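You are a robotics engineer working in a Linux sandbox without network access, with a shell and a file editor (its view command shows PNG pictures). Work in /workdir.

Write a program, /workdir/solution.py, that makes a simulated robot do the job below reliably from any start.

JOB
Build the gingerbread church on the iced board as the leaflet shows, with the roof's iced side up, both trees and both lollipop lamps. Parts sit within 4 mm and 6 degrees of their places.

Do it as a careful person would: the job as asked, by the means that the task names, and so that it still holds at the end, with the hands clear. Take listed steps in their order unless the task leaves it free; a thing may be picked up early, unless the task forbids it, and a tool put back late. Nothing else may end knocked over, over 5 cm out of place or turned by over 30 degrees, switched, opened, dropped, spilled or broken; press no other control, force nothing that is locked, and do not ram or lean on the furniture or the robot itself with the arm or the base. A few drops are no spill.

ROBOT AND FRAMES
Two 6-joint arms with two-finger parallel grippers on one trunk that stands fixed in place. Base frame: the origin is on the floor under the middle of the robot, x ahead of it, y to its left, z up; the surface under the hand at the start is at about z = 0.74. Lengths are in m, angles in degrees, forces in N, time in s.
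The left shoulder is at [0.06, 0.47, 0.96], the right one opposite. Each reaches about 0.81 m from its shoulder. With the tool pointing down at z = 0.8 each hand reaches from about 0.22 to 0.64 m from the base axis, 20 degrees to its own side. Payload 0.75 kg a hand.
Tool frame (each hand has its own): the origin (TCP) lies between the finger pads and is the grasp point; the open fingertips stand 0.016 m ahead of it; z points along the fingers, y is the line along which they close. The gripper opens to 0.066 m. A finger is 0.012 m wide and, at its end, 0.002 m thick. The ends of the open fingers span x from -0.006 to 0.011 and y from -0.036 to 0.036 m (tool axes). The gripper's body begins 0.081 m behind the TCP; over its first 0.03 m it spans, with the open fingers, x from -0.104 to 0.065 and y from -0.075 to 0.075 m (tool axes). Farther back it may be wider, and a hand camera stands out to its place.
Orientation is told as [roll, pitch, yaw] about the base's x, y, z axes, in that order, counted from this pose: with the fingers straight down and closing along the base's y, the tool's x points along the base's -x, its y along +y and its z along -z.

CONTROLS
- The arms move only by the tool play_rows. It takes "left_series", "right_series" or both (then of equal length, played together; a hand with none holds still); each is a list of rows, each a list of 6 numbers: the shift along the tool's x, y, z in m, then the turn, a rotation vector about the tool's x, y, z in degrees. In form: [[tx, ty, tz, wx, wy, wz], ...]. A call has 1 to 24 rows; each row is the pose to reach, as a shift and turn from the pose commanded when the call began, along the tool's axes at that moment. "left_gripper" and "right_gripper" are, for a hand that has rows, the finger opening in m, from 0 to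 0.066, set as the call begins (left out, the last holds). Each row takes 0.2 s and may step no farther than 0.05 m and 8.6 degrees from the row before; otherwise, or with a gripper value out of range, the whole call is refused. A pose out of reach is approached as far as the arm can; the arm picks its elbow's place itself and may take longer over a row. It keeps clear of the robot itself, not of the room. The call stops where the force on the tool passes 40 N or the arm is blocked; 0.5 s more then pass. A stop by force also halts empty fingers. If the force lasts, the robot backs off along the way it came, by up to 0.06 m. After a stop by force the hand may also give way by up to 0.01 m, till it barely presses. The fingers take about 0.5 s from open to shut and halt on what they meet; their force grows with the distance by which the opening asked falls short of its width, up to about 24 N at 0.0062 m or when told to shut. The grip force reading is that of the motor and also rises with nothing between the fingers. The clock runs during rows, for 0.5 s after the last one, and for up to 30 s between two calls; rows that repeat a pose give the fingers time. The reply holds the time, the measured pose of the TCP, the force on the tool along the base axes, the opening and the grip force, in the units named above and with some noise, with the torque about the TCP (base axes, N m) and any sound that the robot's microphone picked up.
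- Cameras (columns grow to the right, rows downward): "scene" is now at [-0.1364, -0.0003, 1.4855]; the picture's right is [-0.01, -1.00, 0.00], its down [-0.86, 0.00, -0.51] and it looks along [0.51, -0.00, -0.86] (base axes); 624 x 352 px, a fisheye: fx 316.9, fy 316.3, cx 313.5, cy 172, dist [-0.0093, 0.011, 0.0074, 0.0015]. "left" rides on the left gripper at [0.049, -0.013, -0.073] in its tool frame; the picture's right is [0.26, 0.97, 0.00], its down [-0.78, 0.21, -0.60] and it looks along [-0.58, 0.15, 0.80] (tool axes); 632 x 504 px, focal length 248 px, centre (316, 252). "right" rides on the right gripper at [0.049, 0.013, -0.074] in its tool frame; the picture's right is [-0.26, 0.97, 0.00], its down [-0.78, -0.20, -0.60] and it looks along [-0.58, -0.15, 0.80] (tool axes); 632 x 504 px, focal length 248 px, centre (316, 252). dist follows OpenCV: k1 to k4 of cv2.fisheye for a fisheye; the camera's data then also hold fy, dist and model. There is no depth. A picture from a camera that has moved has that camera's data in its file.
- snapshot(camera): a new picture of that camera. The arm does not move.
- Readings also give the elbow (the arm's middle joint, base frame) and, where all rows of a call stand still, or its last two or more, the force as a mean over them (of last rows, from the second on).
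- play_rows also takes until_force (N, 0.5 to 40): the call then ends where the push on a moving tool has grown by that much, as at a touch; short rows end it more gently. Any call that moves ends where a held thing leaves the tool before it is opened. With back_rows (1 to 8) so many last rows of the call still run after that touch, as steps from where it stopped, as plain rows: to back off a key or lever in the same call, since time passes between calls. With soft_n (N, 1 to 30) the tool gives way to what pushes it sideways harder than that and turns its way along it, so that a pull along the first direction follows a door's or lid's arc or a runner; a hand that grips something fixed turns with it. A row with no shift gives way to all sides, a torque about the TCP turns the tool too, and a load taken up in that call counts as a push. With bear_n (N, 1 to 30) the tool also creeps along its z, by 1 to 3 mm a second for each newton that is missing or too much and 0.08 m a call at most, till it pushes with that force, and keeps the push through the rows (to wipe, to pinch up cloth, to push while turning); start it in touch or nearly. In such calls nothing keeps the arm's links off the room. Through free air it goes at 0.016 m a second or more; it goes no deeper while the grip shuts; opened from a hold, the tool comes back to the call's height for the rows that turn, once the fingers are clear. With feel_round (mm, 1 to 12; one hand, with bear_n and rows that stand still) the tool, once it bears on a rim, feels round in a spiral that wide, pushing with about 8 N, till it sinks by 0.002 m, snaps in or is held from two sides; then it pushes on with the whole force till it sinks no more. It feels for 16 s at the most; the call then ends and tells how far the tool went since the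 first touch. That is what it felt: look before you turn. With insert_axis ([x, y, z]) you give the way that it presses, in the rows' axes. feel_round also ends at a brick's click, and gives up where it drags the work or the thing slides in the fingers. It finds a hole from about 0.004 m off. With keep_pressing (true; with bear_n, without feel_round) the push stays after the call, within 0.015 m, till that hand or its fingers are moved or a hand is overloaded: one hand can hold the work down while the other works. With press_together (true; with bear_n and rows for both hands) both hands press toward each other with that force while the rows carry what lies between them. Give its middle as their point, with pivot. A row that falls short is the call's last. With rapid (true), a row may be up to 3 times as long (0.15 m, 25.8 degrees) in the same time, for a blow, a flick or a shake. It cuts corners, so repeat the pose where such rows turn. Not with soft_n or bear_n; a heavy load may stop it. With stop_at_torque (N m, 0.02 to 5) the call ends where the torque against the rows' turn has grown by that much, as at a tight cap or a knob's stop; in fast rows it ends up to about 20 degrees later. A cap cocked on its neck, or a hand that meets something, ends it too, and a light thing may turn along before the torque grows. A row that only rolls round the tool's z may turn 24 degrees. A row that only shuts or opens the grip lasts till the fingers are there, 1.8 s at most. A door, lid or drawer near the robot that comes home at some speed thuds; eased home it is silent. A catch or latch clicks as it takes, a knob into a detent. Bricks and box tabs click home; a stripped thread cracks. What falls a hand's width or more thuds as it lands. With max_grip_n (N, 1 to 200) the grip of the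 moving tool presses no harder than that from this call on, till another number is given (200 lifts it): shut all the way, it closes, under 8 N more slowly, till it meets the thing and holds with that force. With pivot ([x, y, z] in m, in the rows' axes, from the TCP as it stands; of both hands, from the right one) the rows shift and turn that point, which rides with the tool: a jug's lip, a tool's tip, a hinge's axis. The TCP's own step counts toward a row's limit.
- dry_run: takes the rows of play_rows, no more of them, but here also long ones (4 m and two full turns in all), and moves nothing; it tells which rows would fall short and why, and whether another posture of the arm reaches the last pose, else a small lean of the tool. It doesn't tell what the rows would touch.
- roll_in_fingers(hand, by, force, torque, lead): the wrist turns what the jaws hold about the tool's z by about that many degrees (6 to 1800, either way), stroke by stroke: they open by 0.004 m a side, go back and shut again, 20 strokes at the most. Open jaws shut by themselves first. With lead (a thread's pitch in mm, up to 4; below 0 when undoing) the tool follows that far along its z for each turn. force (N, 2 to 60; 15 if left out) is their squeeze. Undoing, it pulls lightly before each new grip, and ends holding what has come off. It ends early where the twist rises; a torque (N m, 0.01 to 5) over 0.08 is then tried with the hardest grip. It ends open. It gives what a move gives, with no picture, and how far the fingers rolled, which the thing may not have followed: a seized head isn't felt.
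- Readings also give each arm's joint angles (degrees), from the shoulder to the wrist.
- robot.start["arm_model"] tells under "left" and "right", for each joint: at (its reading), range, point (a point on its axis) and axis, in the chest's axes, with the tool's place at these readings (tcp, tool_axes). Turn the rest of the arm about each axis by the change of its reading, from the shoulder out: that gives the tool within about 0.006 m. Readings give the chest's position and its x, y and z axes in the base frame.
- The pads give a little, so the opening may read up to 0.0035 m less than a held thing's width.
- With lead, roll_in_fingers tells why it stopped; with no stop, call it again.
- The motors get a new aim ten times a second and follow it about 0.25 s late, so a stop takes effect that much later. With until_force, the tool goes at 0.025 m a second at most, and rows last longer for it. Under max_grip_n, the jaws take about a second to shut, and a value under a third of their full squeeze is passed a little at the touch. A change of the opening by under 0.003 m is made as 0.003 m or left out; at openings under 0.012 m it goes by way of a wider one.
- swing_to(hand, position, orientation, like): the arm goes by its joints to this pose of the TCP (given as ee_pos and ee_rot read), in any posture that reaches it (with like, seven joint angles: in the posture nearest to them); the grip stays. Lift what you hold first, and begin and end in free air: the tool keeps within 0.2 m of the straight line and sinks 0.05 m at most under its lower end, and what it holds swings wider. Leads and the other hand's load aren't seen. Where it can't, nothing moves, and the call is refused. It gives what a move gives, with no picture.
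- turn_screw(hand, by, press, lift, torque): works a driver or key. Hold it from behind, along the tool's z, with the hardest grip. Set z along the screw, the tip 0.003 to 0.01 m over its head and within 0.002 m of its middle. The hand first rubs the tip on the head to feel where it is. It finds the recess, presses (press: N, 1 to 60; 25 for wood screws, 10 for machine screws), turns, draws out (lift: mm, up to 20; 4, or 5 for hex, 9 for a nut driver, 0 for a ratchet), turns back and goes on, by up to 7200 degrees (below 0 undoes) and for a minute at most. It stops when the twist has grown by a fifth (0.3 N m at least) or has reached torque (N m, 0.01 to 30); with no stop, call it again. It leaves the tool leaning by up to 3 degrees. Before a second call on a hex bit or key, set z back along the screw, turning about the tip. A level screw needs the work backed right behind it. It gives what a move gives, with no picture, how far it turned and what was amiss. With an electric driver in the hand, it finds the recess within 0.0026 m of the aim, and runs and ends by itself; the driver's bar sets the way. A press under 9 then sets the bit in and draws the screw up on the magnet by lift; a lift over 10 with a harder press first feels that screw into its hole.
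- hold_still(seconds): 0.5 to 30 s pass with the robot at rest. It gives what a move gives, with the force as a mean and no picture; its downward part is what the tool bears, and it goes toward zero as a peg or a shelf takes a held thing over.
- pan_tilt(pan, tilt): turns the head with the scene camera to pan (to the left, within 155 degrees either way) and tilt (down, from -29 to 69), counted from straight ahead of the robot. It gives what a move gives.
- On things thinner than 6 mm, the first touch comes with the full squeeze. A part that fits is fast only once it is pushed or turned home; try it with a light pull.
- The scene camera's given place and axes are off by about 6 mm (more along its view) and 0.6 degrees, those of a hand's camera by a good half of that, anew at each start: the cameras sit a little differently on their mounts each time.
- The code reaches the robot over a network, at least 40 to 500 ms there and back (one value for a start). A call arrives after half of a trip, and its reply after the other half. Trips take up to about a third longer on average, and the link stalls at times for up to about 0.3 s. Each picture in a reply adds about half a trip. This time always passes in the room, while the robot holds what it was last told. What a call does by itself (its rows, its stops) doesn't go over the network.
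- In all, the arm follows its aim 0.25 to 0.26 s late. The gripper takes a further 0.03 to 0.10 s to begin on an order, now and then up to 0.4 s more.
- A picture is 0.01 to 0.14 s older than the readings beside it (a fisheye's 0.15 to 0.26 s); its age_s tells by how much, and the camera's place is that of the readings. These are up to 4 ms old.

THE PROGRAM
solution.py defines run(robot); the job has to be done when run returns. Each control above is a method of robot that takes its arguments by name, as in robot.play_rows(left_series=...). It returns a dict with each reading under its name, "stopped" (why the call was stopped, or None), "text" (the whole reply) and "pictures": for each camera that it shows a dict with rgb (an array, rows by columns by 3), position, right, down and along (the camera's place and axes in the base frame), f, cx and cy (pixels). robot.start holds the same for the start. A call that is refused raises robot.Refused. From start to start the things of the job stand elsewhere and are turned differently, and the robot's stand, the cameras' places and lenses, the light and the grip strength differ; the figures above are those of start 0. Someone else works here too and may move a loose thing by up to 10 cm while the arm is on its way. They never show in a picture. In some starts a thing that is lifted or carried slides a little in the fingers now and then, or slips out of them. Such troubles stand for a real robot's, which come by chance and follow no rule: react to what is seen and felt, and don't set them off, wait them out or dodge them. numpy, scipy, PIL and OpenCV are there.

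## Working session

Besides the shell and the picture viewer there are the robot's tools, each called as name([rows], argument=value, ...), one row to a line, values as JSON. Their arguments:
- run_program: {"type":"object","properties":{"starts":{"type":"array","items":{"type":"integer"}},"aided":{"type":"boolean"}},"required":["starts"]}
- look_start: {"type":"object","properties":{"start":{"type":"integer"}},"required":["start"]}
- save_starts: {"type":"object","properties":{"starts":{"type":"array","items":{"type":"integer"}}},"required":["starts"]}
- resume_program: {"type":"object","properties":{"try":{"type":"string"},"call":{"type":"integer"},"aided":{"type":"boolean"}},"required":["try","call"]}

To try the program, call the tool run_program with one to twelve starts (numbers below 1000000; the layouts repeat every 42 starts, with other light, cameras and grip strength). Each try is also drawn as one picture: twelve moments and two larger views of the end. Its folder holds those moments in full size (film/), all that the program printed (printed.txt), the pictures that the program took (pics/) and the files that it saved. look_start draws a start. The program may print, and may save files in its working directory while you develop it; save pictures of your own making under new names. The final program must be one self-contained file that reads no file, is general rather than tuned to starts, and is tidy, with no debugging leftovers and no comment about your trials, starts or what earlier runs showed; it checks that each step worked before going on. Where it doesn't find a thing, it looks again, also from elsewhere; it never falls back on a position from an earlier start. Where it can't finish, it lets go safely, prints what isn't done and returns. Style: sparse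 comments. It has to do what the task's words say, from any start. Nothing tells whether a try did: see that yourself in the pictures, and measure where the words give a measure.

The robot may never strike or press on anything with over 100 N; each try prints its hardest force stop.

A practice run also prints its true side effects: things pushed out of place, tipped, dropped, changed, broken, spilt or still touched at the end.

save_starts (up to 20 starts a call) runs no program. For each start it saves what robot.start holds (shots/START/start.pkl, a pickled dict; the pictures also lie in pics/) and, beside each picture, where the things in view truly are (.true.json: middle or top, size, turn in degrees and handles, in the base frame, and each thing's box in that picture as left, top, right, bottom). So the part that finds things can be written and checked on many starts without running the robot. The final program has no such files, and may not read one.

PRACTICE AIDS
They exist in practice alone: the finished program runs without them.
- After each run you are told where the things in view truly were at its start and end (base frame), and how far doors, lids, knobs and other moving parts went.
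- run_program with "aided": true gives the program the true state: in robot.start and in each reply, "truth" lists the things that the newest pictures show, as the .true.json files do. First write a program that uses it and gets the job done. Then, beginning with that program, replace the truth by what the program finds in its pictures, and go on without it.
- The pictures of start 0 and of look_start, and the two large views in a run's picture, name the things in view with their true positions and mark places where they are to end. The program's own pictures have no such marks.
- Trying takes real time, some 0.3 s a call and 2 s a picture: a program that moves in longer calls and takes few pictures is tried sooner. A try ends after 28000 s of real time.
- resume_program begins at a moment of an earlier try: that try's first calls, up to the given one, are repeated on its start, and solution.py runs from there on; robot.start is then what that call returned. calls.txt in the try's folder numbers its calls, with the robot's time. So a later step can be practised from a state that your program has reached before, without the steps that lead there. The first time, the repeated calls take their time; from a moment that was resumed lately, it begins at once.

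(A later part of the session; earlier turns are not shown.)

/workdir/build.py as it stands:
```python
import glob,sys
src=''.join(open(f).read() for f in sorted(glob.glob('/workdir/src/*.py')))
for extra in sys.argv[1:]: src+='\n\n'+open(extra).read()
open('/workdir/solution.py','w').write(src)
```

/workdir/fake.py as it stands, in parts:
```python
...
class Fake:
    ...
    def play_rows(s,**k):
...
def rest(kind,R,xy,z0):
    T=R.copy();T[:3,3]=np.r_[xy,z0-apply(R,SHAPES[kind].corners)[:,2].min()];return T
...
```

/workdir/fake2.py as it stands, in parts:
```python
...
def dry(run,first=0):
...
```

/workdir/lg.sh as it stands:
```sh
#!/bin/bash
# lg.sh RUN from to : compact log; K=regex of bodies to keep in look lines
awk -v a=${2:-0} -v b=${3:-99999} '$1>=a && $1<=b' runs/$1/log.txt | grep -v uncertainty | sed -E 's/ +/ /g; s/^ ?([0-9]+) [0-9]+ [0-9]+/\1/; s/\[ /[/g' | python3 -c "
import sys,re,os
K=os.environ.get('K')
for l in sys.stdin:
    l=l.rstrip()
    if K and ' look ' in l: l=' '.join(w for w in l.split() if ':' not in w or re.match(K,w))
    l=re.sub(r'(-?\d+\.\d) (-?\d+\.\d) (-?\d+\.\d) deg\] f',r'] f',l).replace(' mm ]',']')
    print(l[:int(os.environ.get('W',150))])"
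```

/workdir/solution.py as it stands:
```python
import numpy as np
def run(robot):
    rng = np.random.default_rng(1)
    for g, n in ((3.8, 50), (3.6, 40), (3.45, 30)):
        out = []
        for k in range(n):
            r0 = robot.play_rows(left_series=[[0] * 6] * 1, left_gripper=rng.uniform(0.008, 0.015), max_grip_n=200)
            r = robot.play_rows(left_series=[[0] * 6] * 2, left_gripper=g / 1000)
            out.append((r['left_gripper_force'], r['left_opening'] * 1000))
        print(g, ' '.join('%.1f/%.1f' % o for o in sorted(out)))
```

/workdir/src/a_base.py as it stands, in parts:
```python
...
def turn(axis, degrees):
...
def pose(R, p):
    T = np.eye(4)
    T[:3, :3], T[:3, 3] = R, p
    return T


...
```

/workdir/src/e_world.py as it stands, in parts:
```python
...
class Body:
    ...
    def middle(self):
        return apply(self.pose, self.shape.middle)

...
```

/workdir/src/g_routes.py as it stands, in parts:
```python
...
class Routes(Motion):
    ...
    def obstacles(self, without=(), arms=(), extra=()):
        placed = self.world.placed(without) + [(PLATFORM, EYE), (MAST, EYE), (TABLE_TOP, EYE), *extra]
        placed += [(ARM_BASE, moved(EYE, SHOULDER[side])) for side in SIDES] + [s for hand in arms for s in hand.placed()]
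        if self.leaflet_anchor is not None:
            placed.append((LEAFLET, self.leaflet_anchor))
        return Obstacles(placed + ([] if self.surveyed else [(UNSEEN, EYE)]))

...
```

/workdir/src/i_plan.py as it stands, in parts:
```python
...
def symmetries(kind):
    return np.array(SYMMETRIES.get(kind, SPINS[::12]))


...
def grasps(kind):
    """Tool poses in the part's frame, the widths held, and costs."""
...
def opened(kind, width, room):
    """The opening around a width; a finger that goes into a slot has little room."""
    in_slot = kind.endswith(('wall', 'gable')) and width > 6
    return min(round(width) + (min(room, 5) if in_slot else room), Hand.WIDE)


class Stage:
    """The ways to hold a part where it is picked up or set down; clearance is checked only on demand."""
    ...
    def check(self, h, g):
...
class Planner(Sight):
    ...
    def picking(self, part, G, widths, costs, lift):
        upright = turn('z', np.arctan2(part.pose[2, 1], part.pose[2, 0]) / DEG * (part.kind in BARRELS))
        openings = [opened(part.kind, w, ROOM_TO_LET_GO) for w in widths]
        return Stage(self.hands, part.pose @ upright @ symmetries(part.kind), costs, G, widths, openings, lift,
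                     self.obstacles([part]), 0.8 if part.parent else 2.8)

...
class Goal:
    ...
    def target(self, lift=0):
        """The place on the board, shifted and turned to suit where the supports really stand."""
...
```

resume_program(try="051_start70", call=45)

```text
start 70: the program ran to its end; ended at 517 s after 240 calls; force stops 0; side effects: church lamp is still touched; picture: runs/054_start70/film.png
truly, at the start (base frame, m): iced cake board middle [0.489, 0.032, 0.751], turned -88.0 degrees; gingerbread gable middle [0.51, 0.43, 0.804], turned 0.0 degrees; nave wall middle [0.51, 0.296, 0.781], turned 0.0 degrees; roof panel middle [0.34, 0.43, 0.785], turned 0.0 degrees; tower wall middle [0.534, -0.166, 0.81], turned 2.0 degrees; tower wall middle [0.54, -0.299, 0.81], turned 2.0 degrees; cookie tree half middle [0.419, -0.17, 0.779], turned 2.0 degrees; cookie tree half middle [0.425, -0.304, 0.785], turned 2.0 degrees; lollipop middle [0.298, 0.191, 0.751], turned 145.0 degrees; gingerbread gable middle [0.51, 0.364, 0.804], turned 0.0 degrees; nave wall middle [0.51, 0.23, 0.781], turned 0.0 degrees; roof panel middle [0.34, 0.364, 0.785], turned 0.0 degrees; tower wall middle [0.537, -0.232, 0.81], turned 2.0 degrees; tower wall middle [0.543, -0.365, 0.81], turned 2.0 degrees; cookie tree half middle [0.422, -0.236, 0.779], turned 2.0 degrees; cookie tree half middle [0.428, -0.37, 0.785], turned 2.0 degrees
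truly, at the end (base frame, m): iced cake board middle [0.489, 0.032, 0.751], turned -88.0 degrees; gingerbread gable middle [0.51, 0.43, 0.804], turned 0.0 degrees; nave wall middle [0.51, 0.296, 0.781], turned 0.0 degrees; roof panel middle [0.34, 0.431, 0.785], turned 0.0 degrees; tower wall middle [0.534, -0.166, 0.81], turned 2.0 degrees; tower wall middle [0.54, -0.299, 0.81], turned 2.0 degrees; cookie tree half middle [0.419, -0.17, 0.779], turned 2.0 degrees; cookie tree half middle [0.425, -0.304, 0.785], turned 2.0 degrees; lollipop middle [0.295, 0.178, 0.75], turned -146.0 degrees; gingerbread gable middle [0.51, 0.364, 0.804], turned 0.0 degrees; nave wall middle [0.51, 0.23, 0.781], turned 0.0 degrees; roof panel middle [0.34, 0.365, 0.785], turned 0.0 degrees; tower wall middle [0.537, -0.232, 0.81], turned 2.0 degrees; tower wall middle [0.543, -0.365, 0.81], turned 2.0 degrees; cookie tree half middle [0.422, -0.236, 0.779], turned 2.0 degrees; cookie tree half middle [0.428, -0.37, 0.785], turned 2.0 degrees
3.8 0.0/4.6 0.0/4.6 0.0/4.6 0.0/4.6 0.1/4.3 0.1/4.6 0.2/4.9 0.3/4.3 0.3/4.9 0.5/4.3 0.5/4.3 0.5/4.3 0.6/4.3 0.7/4.3 0.8/4.3 0.8/4.3 1.1/3.8 1.2/4.3 1.3/4.3 1.4/4.3 1.4/5.1 1.5/4.3 1.6/4.3 1.7/4.3 2.0/4.3 2.1/4.1 2.1/4.1 2.2/4.3 2.3/4.1 2.3/4.1 2.4/4.1 2.5/4.1 2.5/4.1 2.5/4.1 2.6/4.1 2.6/4.1 2.6/4.1 2.7/4.1 2.7/4.1 2.7/4.1 2.7/4.1 2.9/4.1 3.0/4.1 3.1/4.3 3.1/4.3 5.0/3.2 21.9/3.0 22.2/3.5 22.2/3.5 22.5/3.5
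3.6 0.0/4.6 0.0/4.6 0.0/4.6 0.1/4.6 0.1/4.6 0.2/4.3 0.3/4.3 0.6/4.6 0.7/3.8 0.9/3.5 1.4/3.5 1.6/4.1 1.8/4.1 1.8/4.1 1.9/4.1 1.9/4.1 2.1/4.1 2.1/4.1 2.1/4.1 2.2/4.1 2.3/4.1 2.5/3.8 2.5/4.1 2.5/4.1 2.7/4.1 2.8/4.1 2.8/4.1 2.9/4.1 3.1/4.1 3.2/3.8 22.0/3.0 22.1/3.0 22.6/3.0 22.6/3.0 22.9/3.0 22.9/3.0 23.0/3.0 23.2/3.0 23.3/3.2 23.3/3.5
3.45 0.0/4.3 1.4/3.5 2.0/3.8 2.2/3.8 2.4/3.8 2.4/3.8 2.5/4.1 2.6/4.1 2.7/3.8 2.7/4.1 2.9/3.8 2.9/3.8 3.2/3.8 8.8/4.1 22.7/3.0 22.7/3.0 22.8/3.0 22.8/3.0 22.8/3.0 22.9/3.0 23.1/2.7 23.1/2.7 23.2/3.0 23.3/2.7 23.3/3.0 23.3/3.2 23.4/3.0 23.4/3.0 23.4/3.0 23.6/2.7
```

```bash
cd /workdir && python3 build.py && cat > tmp/lol2.py <<'E'
import sys;sys.path.insert(0,'/workdir')
from fake2 import *
def full(st):
    for h,g in zip(*np.nonzero(np.isfinite(st.costs))): st.check(h,g)
    return st.costs
G,widths,costs=grasps('lollipop');k=widths>6;G,widths,costs=G[k],widths[k],costs[k]
for run in sys.argv[1:]:
    B=dry(run,18);out=[]
    places=[]
    for goal in B.goals[18:]:
        S=symmetries('lollipop');target=B.board.pose@goal.target();rel=np.array([R@t for R,_ in goal.releases for t in S])
        places.append(full(Stage(B.hands,target@rel,2*costs,G,widths,[opened('lollipop',w,ROOM_TO_LET_GO) for w in widths],goal.hover,B.obstacles(B.parts[-2:]))))
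    for p in B.parts[-2:]:
        c=full(B.picking(p,G,widths,0.7*costs,40))
        out.append('pick %d best %.1f single %s'%(np.isfinite(c).sum(),c.min(),['%.1f'%(c+pl).min() for pl in places]))
    p=B.parts[-1];row=[]
    for a in range(0,360,45):
        p.local=rest('lollipop',turn('z',a)@turn('y',83),B.trays[0].pose[:2,3]+[-.1,.1],.748);p.local[:2,3]-=p.middle[:2]-(B.trays[0].pose[:2,3]+[-.08,.11])
        c=full(B.picking(p,G,widths,0.7*costs,40));row.append('%.0f'%max((c+pl).min() for pl in places))
    print(run,' | '.join(out),'| free',*row,flush=True)
E
python3 tmp/lol2.py 050_start47 050_start48 050_start45 050_start52 050_start70 > tmp/o1 2>&1 & python3 tmp/lol2.py 050_start60 050_start62 050_start80 050_start81 050_start53 050_start56 > tmp/o2 2>&1; wait; cat tmp/o1 tmp/o2
```

```text
050_start47 pick 3 best 23.3 single ['inf', 'inf'] | pick 35 best 0.0 single ['0.2', '1.0'] | free 4 4 4 5 12 4 4 4
050_start48 pick 32 best 2.4 single ['6.3', '6.0'] | pick 16 best 1.6 single ['inf', 'inf'] | free 8 4 3 4 5 4 4 5
050_start45 pick 14 best 1.5 single ['inf', 'inf'] | pick 18 best 1.7 single ['inf', 'inf'] | free 6 6 5 37 inf 31 inf 6
050_start52 pick 14 best 4.3 single ['inf', 'inf'] | pick 26 best 1.1 single ['inf', '11.0'] | free 4 4 3 4 inf 15 inf 4
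050_start70 pick 27 best 1.3 single ['14.8', '18.2'] | pick 7 best 23.9 single ['40.0', '50.2'] | free 5 3 3 4 6 5 5 4
050_start60 pick 23 best 1.9 single ['5.5', '5.5'] | pick 15 best 2.0 single ['inf', 'inf'] | free 3 3 3 4 6 4 3 3
050_start62 pick 42 best 0.7 single ['17.2', 'inf'] | pick 16 best 3.1 single ['10.5', '14.5'] | free inf inf 20 inf inf 17 4 inf
050_start80 pick 41 best 1.0 single ['3.4', '3.3'] | pick 6 best 3.3 single ['inf', 'inf'] | free 11 4 3 3 9 4 3 4
050_start81 pick 0 best inf single ['inf', 'inf'] | pick 19 best 1.1 single ['inf', 'inf'] | free 5 4 4 4 22 31 inf 4
050_start53 pick 39 best 1.0 single ['4.9', '3.6'] | pick 10 best 3.1 single ['8.1', '6.9'] | free 6 5 4 7 5 5 5 6
050_start56 pick 37 best 1.0 single ['4.7', '3.5'] | pick 16 best 2.9 single ['inf', 'inf'] | free inf inf 5 inf inf 26 inf inf
```

```bash
cd /workdir && cat > solution.py <<'E'
import numpy as np
def run(robot):
    rng = np.random.default_rng(2)
    for g, n in ((4.15, 60), (4.0, 60)):
        out = []
        for k in range(n):
            r0 = robot.play_rows(left_series=[[0] * 6] * 1, left_gripper=rng.uniform(0.008, 0.015), max_grip_n=200)
            r = robot.play_rows(left_series=[[0] * 6] * 2, left_gripper=g / 1000)
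            out.append((r['left_gripper_force'], r['left_opening'] * 1000))
        print(g, ' '.join('%.1f' % o[0] for o in sorted(out)))
E
```

```text
(no output)
```

resume_program(try="051_start70", call=45)

```text
start 70: the program ran to its end; ended at 519 s after 240 calls; force stops 0; side effects: church lamp is still touched; picture: runs/055_start70/film.png
truly, at the start (base frame, m): iced cake board middle [0.489, 0.032, 0.751], turned -88.0 degrees; gingerbread gable middle [0.51, 0.43, 0.804], turned 0.0 degrees; nave wall middle [0.51, 0.296, 0.781], turned 0.0 degrees; roof panel middle [0.34, 0.43, 0.785], turned 0.0 degrees; tower wall middle [0.534, -0.166, 0.81], turned 2.0 degrees; tower wall middle [0.54, -0.299, 0.81], turned 2.0 degrees; cookie tree half middle [0.419, -0.17, 0.779], turned 2.0 degrees; cookie tree half middle [0.425, -0.304, 0.785], turned 2.0 degrees; lollipop middle [0.298, 0.191, 0.751], turned 145.0 degrees; gingerbread gable middle [0.51, 0.364, 0.804], turned 0.0 degrees; nave wall middle [0.51, 0.23, 0.781], turned 0.0 degrees; roof panel middle [0.34, 0.364, 0.785], turned 0.0 degrees; tower wall middle [0.537, -0.232, 0.81], turned 2.0 degrees; tower wall middle [0.543, -0.365, 0.81], turned 2.0 degrees; cookie tree half middle [0.422, -0.236, 0.779], turned 2.0 degrees; cookie tree half middle [0.428, -0.37, 0.785], turned 2.0 degrees
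truly, at the end (base frame, m): iced cake board middle [0.489, 0.032, 0.751], turned -88.0 degrees; gingerbread gable middle [0.51, 0.43, 0.804], turned 0.0 degrees; nave wall middle [0.51, 0.296, 0.781], turned 0.0 degrees; roof panel middle [0.34, 0.43, 0.785], turned 0.0 degrees; tower wall middle [0.534, -0.166, 0.81], turned 2.0 degrees; tower wall middle [0.54, -0.299, 0.81], turned 2.0 degrees; cookie tree half middle [0.419, -0.17, 0.779], turned 2.0 degrees; cookie tree half middle [0.425, -0.304, 0.785], turned 2.0 degrees; lollipop middle [0.297, 0.184, 0.752], turned 145.0 degrees; gingerbread gable middle [0.51, 0.364, 0.804], turned 0.0 degrees; nave wall middle [0.51, 0.23, 0.781], turned 0.0 degrees; roof panel middle [0.34, 0.364, 0.785], turned 0.0 degrees; tower wall middle [0.537, -0.232, 0.81], turned 2.0 degrees; tower wall middle [0.543, -0.365, 0.81], turned 2.0 degrees; cookie tree half middle [0.422, -0.236, 0.779], turned 2.0 degrees; cookie tree half middle [0.428, -0.37, 0.785], turned 2.0 degrees
4.15 0.0 0.0 0.0 0.0 0.0 0.0 0.0 0.0 0.1 0.1 0.1 0.1 0.1 0.1 0.1 0.1 0.1 0.1 0.1 0.1 0.1 0.1 0.1 0.1 0.1 0.1 0.1 0.1 0.2 0.2 0.3 0.3 0.3 0.4 0.4 0.5 0.6 0.6 0.7 0.8 0.9 0.9 1.0 1.1 1.1 1.4 1.5 1.5 1.5 1.6 1.7 1.8 2.0 2.0 2.0 2.1 2.2 2.5 2.5 2.6
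4.0 0.0 0.0 0.0 0.0 0.0 0.0 0.0 0.0 0.0 0.0 0.1 0.1 0.1 0.1 0.1 0.1 0.1 0.1 0.1 0.1 0.2 0.2 0.2 0.3 0.3 0.4 0.5 0.5 0.5 0.5 0.6 0.7 0.8 0.8 0.9 1.0 1.2 1.2 1.3 1.3 1.4 1.5 1.5 1.5 1.6 1.6 1.7 1.8 1.9 1.9 2.1 2.1 2.1 2.3 2.6 6.0 21.8 22.5 22.9 23.2
```

```bash
cd /workdir && for s in 56 81 60; do echo "== $s"; awk '/===== 18/{f=1} f' runs/051_start$s/log.txt | grep -E "=====|plan |grip . [02]|FAILED in (peck|close|go|meas|plan|seat)|!!|placed|lose|search|straighten|peck" | sed -E 's/ +/ /g; s/^ ?([0-9]+) [0-9]+ [0-9]+/\1/; s/release.*//' | cut -c1-120 | uniq -f1 | head -42; done
```

```text
== 56
832 ===== 18 lollipop
834 plan l [-8. -5. 31.] dir [0.75 0.43 0.5 ] > r [ 2. -3. 64.] dir [ 0. 0. -1.] 
840 grip l 2.9 -> 5.2 4.4 N 
841 plan l [-8. -5. 33.] dir [0.75 0.43 0.5 ] > r [-0. 0. 65.] dir [ 0.35 -0.35 -0.87] 
852 grip r 0 -> 16.5 5.3 N 
854 grip l 20 -> 20.0 0.0 N 
857 plan r [ 1. -1. 66.] dir [ 0.36 -0.36 -0.86] 
876 peck lollipop 9 through (12.1s)
879 grip r 27 -> 27.3 0.0 N 
882 placed 18 lollipop [ -0.0 -0.0 0.0 mm -1.9 3.3 0.4 deg] true-est -
886 ===== 19 lollipop
888 plan l [-9. 0. 67.] dir [ 0.87 -0. -0.5 ] 
895 grip l 0 -> 16.5 5.2 N 
896 plan l [-9. 0. 67.] dir [ 0.87 -0. -0.5 ] 
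914 peck lollipop 9 through (13.2s)
917 grip l 27 -> 27.5 0.1 N 
920 placed 19 lollipop [ 0.4 -0.4 -0.2 mm -5.8 -6.8 0.7 deg] true-est [ 5.5 -1.5 0.1] tilt 9 yaw -42.0
934 grip l 0 -> 14.2 3.7 N 
953 peck lollipop 9 through (9.9s)
956 grip l 27 -> 27.0 0.1 N 
959 straighten lollipop [ 0.2 -0.2 -0.4 mm -4.8 -3.0 -0.9 deg] (74.5s)
973 grip l 0 -> 15.4 2.9 N 
989 peck lollipop 9 through (11.9s)
992 grip l 27 -> 27.3 0.1 N 
995 straighten lollipop [ 0.9 -0.5 -0.2 mm -0.3 -0.3 -0.2 deg] (72.6s)
1003 FAILED in close_on the lollipop is not where it was
1003 FAILED in straighten the lollipop is not where it was
1023 grip l 0 -> 14.8 2.2 N 
1044 peck lollipop 9 through (16.9s)
1047 grip l 27 -> 27.0 0.0 N 
1050 straighten lollipop [ 0.0 -0.0 -0.0 mm 0.0 0.0 0.0 deg] (99.5s)
1060 lose lollipop 
1060 ===== 18 lollipop
1073 search lollipop (29.1s)
1073 FAILED in plan no way to carry the lollipop
1075 ===== 18 lollipop
1077 FAILED in plan no way to carry the lollipop
1078 ===== 18 lollipop
1080 FAILED in plan no way to carry the lollipop
1081 ===== 18 lollipop
1083 FAILED in plan no way to carry the lollipop
1084 ===== 18 lollipop
== 81
832 ===== 18 lollipop
834 plan l [-13. -0. 9.] dir [0.97 0.02 0.26] > r [ 4. -4. 31.] dir [-0.72 0.69 0. ] > l [ 1. -1. 65.] dir [ 0.19 -0.18 
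838 grip l 20 -> 20.3 0.0 N 
841 grip l 2.9 -> 3.6 4.1 N 
842 plan l [-13. -0. 10.] dir [0.97 0.02 0.26] > r [ 5. -5. 41.] dir [-0.68 0.68 0.26] > l [-2. 2. 68.] dir [-0. -0. -1.
851 grip r 20 -> 20.0 0.1 N 
854 !! play_rows stopped in row 3 (left hand): the held thing left the tool; the commanded pose is now the measured one 
857 grip l 20 -> 20.3 0.1 N 
859 plan r [ 5. -5. 41.] dir [-0.68 0.68 0.26] > l [-2. 2. 68.] dir [-0. -0. -1.] 
869 FAILED in close_on the lollipop is not where it was
872 ===== 18 lollipop
872 plan r [ 6. -6. 43.] dir [-0.67 0.67 0.3 ] > l [-2. 2. 70.] dir [-0. -0. -1.] 
885 grip l 0 -> 11.2 3.0 N 
888 FAILED in close_on the fingers missed the lollipop
892 ===== 18 lollipop
892 plan r [ 4. -5. 40.] dir [-0.68 0.66 0.33] > l [-2. 2. 70.] dir [-0. -0. -1.] 
902 FAILED in measure_held things do not look as expected around the held lollipop
907 ===== 18 lollipop
907 plan r [17. -2. 46.] dir [-0.63 0.67 0.39] > l [-10. 0. 7.] dir [0.87 0. 0.5 ] > r [ 0. -11. 34.] dir [-0. 0.97 -0.2
917 plan r [ 7. -5. 40.] dir [-0.68 0.63 0.37] > l [ 3. 3. 70.] dir [-0.35 -0.35 -0.87] 
928 grip l 0 -> 17.2 2.9 N 
930 grip r 20 -> 20.3 0.0 N 
933 plan l [ 4. 4. 69.] dir [-0.35 -0.35 -0.86] 
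951 peck lollipop 9 through (11.7s)
953 grip l 20.099999999999998 -> 20.0 0.1 N 
954 grip l 27 -> 26.8 0.0 N 
957 placed 18 lollipop [ 1.7 -1.8 -11.7 mm 2.7 3.8 0.7 deg] true-est -
961 ===== 18 lollipop
963 plan l [-11. -1. 52.] dir [0.96 0.05 0.26] > r [ 6. 7. 13.] dir [-0.47 -0.52 0.71] > l [-1. -2. 60.] dir [-0.34 -0.3
969 grip l 0 -> 16.9 1.8 N 
970 plan l [-12. -1. 54.] dir [0.96 0.05 0.26] > r [ 6. 6. 13.] dir [-0.5 -0.5 0.71] > l [-1. -1. 60.] dir [-0.35 -0.35 
979 grip r 20 -> 20.3 0.0 N 
982 !! play_rows stopped in row 4 (right hand): the held thing left the tool; the commanded pose is now the measured one
988 plan r [ 7. 7. 12.] dir [-0.5 -0.5 0.71] > l [-1. -1. 60.] dir [-0.35 -0.35 -0.87] 
1002 grip l 0 -> 12.5 2.3 N 
1004 grip r 20 -> 19.5 0.1 N 
1007 plan l [-2. -2. 63.] dir [-0.36 -0.36 -0.86] 
1009 ===== 18 lollipop
1009 plan l [-2. -2. 63.] dir [-0.36 -0.36 -0.86] 
1009 ===== 18 lollipop
1009 plan l [-2. -2. 63.] dir [-0.36 -0.36 -0.86] 
1009 ===== 18 lollipop
== 60
832 ===== 18 lollipop
834 plan l [-12. 0. 55.] dir [ 1. -0.02 -0. ] > r [ 0. 4. 12.] dir [-0.02 -0.87 0.5 ] > l [-2. 2. 58.] dir [ 0.18 -0.19 
840 grip l 0 -> 16.7 3.5 N 
841 plan l [-10. 0. 53.] dir [ 1. -0.02 -0. ] > r [ 0. -4. 12.] dir [-0. 0.87 0.5 ] > l [ 2. -2. 58.] dir [-0.18 0.18 -0
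849 grip r 20 -> 21.1 0.0 N 
852 !! play_rows stopped in row 4 (right hand): the held thing left the tool; the commanded pose is now the measured one
854 grip l 20.2 -> 20.1 0.0 N 
858 plan r [-0. -3. 12.] dir [-0. 0.86 0.5 ] > l [ 2. -2. 58.] dir [-0.18 0.18 -0.97] 
869 grip l 0 -> 15.2 5.4 N 
871 grip r 20 -> 19.8 0.1 N 
873 plan l [ 3. -3. 59.] dir [-0.18 0.18 -0.97] 
894 peck lollipop 9 through (14.7s)
897 grip l 27 -> 27.0 0.0 N 
900 placed 18 lollipop [ -0.0 0.0 0.0 mm 0.0 0.0 0.0 deg] true-est [ 1.9 2.8 -1.1] tilt 9 yaw -133.0
910 ===== 18 lollipop
910 plan l [ 0. -3. 57.] dir [-0.01 0.5 -0.87] 
912 FAILED in close_on the lollipop is not where it was
920 ===== 18 lollipop
920 plan l [ 1. 2. 60.] dir [ 0.24 0.44 -0.87] 
926 grip l 0 -> 13.3 4.2 N 
927 plan l [ 2. 4. 58.] dir [ 0.24 0.44 -0.86] 
947 peck lollipop 9 through (12.3s)
950 grip l 27 -> 26.7 0.1 N 
953 placed 18 lollipop [ 0.9 0.5 -0.2 mm 10.7 -8.7 -1.0 deg] true-est -
960 FAILED in close_on the lollipop is not where it was
960 FAILED in straighten the lollipop is not where it was
979 FAILED in close_on the lollipop is not where it was
979 FAILED in straighten the lollipop is not where it was
987 ===== 18 lollipop
989 plan l [-11. -0. 52.] dir [0.97 0.02 0.26] > r [ 6. 7. 13.] dir [-0.49 -0.51 0.71] > l [ 0. -0. 61.] dir [ 0.62 -0.6
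993 grip l 27 -> 25.7 0.1 N 
996 grip l 0 -> 16.7 3.4 N 
997 plan l [-11. -0. 53.] dir [0.97 0.02 0.26] > r [ 5. -5. 18.] dir [-0.61 0.61 0.5 ] > l [ 0. 0. 61.] dir [ 0.61 0.61 
1006 grip r 20 -> 20.5 0.0 N 
1009 !! play_rows stopped in row 2 (right hand): the held thing left the tool; the commanded pose is now the measured on
1015 plan r [ 5. -5. 18.] dir [-0.61 0.61 0.5 ] > l [-0. -0. 61.] dir [-0.61 -0.61 -0.5 ] 
1030 grip l 0 -> 16.7 3.5 N 
1032 grip r 20 -> 20.1 0.0 N 
1035 plan l [ 1. 1. 60.] dir [-0.61 -0.61 -0.51] 
1037 ===== 18 lollipop
1037 plan l [ 1. 1. 60.] dir [-0.61 -0.61 -0.51] 
1037 ===== 18 lollipop
```

```bash
cd /workdir && K='lo2|bo' W=140 ./lg.sh 051_start56 995 1050 | grep -v "^[0-9]* line l off.*\] *$" | cut -c1-140
```

```text
995 look l bo0:53/160 lo21:63/97 lo22:50/118
995 straighten lollipop [0.9 -0.5 -0.2 mm -0.3 -0.3 -0.2 deg] (72.6s)
1000 look l bo0:63/191 lo21:68/103 lo22:71/119
1000 confirm lollipop True true-est - (5.9s)
1003 look l bo0:48/176 lo22:58/61
1003 FAILED in close_on the lollipop is not where it was
1003 FAILED in take the lollipop is not where it was
1003 FAILED in straighten the lollipop is not where it was
1007 look l bo0:65/170 lo21:75/107 lo22:72/117
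1010 look l bo0:63/102 lo21:71/99 lo22:66/96
1013 look l bo0:62/193 lo21:67/132 lo22:61/104
1013 confirm lollipop True true-est - (19.8s)
1015 look l bo0:63/138 lo21:69/86 lo22:68/81
1017 look l bo0:69/182 lo21:71/102 lo22:72/97
1017 confirm lollipop True true-est - (9.2s)
1019 look l bo0:58/170 lo21:66/107 lo22:60/97
1020 grip l 34 -> 33.1 0.1 N
1023 grip l 0 -> 14.8 2.2 N
1023 take lollipop [-1.8 0.0 0.2 mm -0.0 -0.2 -0.0 deg] (9.3s)
1025 look l bo0:59/164 lo21:61/112 lo22:51/90
1028 look r bo0:65/94 lo21:65/70 lo22:80/34
1031 look r bo0:65/132 lo21:76/79 lo22:57/68
1034 look r bo0:54/175 lo22:55/24
1034 measure_held lollipop in hand [2.9 3.9 57.1 mm -78.6 146.5 10.8 deg] true-est - (36.7s)
1036 look r bo0:53/169 lo22:66/32
1039 sink part [0.8 0.5 5.5 mm 0.0 -0.2 -0.0 deg] step 6.7 f [0.7 -0.3 2.7]
1040 sink part [1.1 0.6 4.0 mm 0.0 -0.2 -0.0 deg] step 1.5 f [0.1 0.2 2.6]
1041 sink part [1.0 0.8 2.4 mm 0.0 -0.2 -0.0 deg] step 1.5 f [0. -0.6 2.4]
1042 sink part [1.0 0.6 1.3 mm 0.0 -0.2 -0.0 deg] step 1.5 f [0.3 -0.7 2.7]
1043 sink part [1.1 0.6 -0.2 mm 0.0 -0.2 -0.0 deg] step 1.5 f [0.7 -1.2 2.6]
1044 sink part [1.1 0.8 -1.7 mm 0.1 -0.3 -0.1 deg] step 2.0 f [-0.6 -1.3 2. ]
1044 peck lollipop 9 through (16.9s)
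1045 look r bo0:55/148 lo22:14/22
1046 grip l 18.0 -> 18.0 0.0 N
1047 grip l 27 -> 27.0 0.0 N
1049 look r bo0:61/176 lo22:33/59 (5.5s)
1050 look l bo0:61/188 lo21:61/131 lo22:8/108 (12.3s)
1050 straighten lollipop [0.0 -0.0 -0.0 mm 0.0 0.0 0.0 deg] (99.5s)
```

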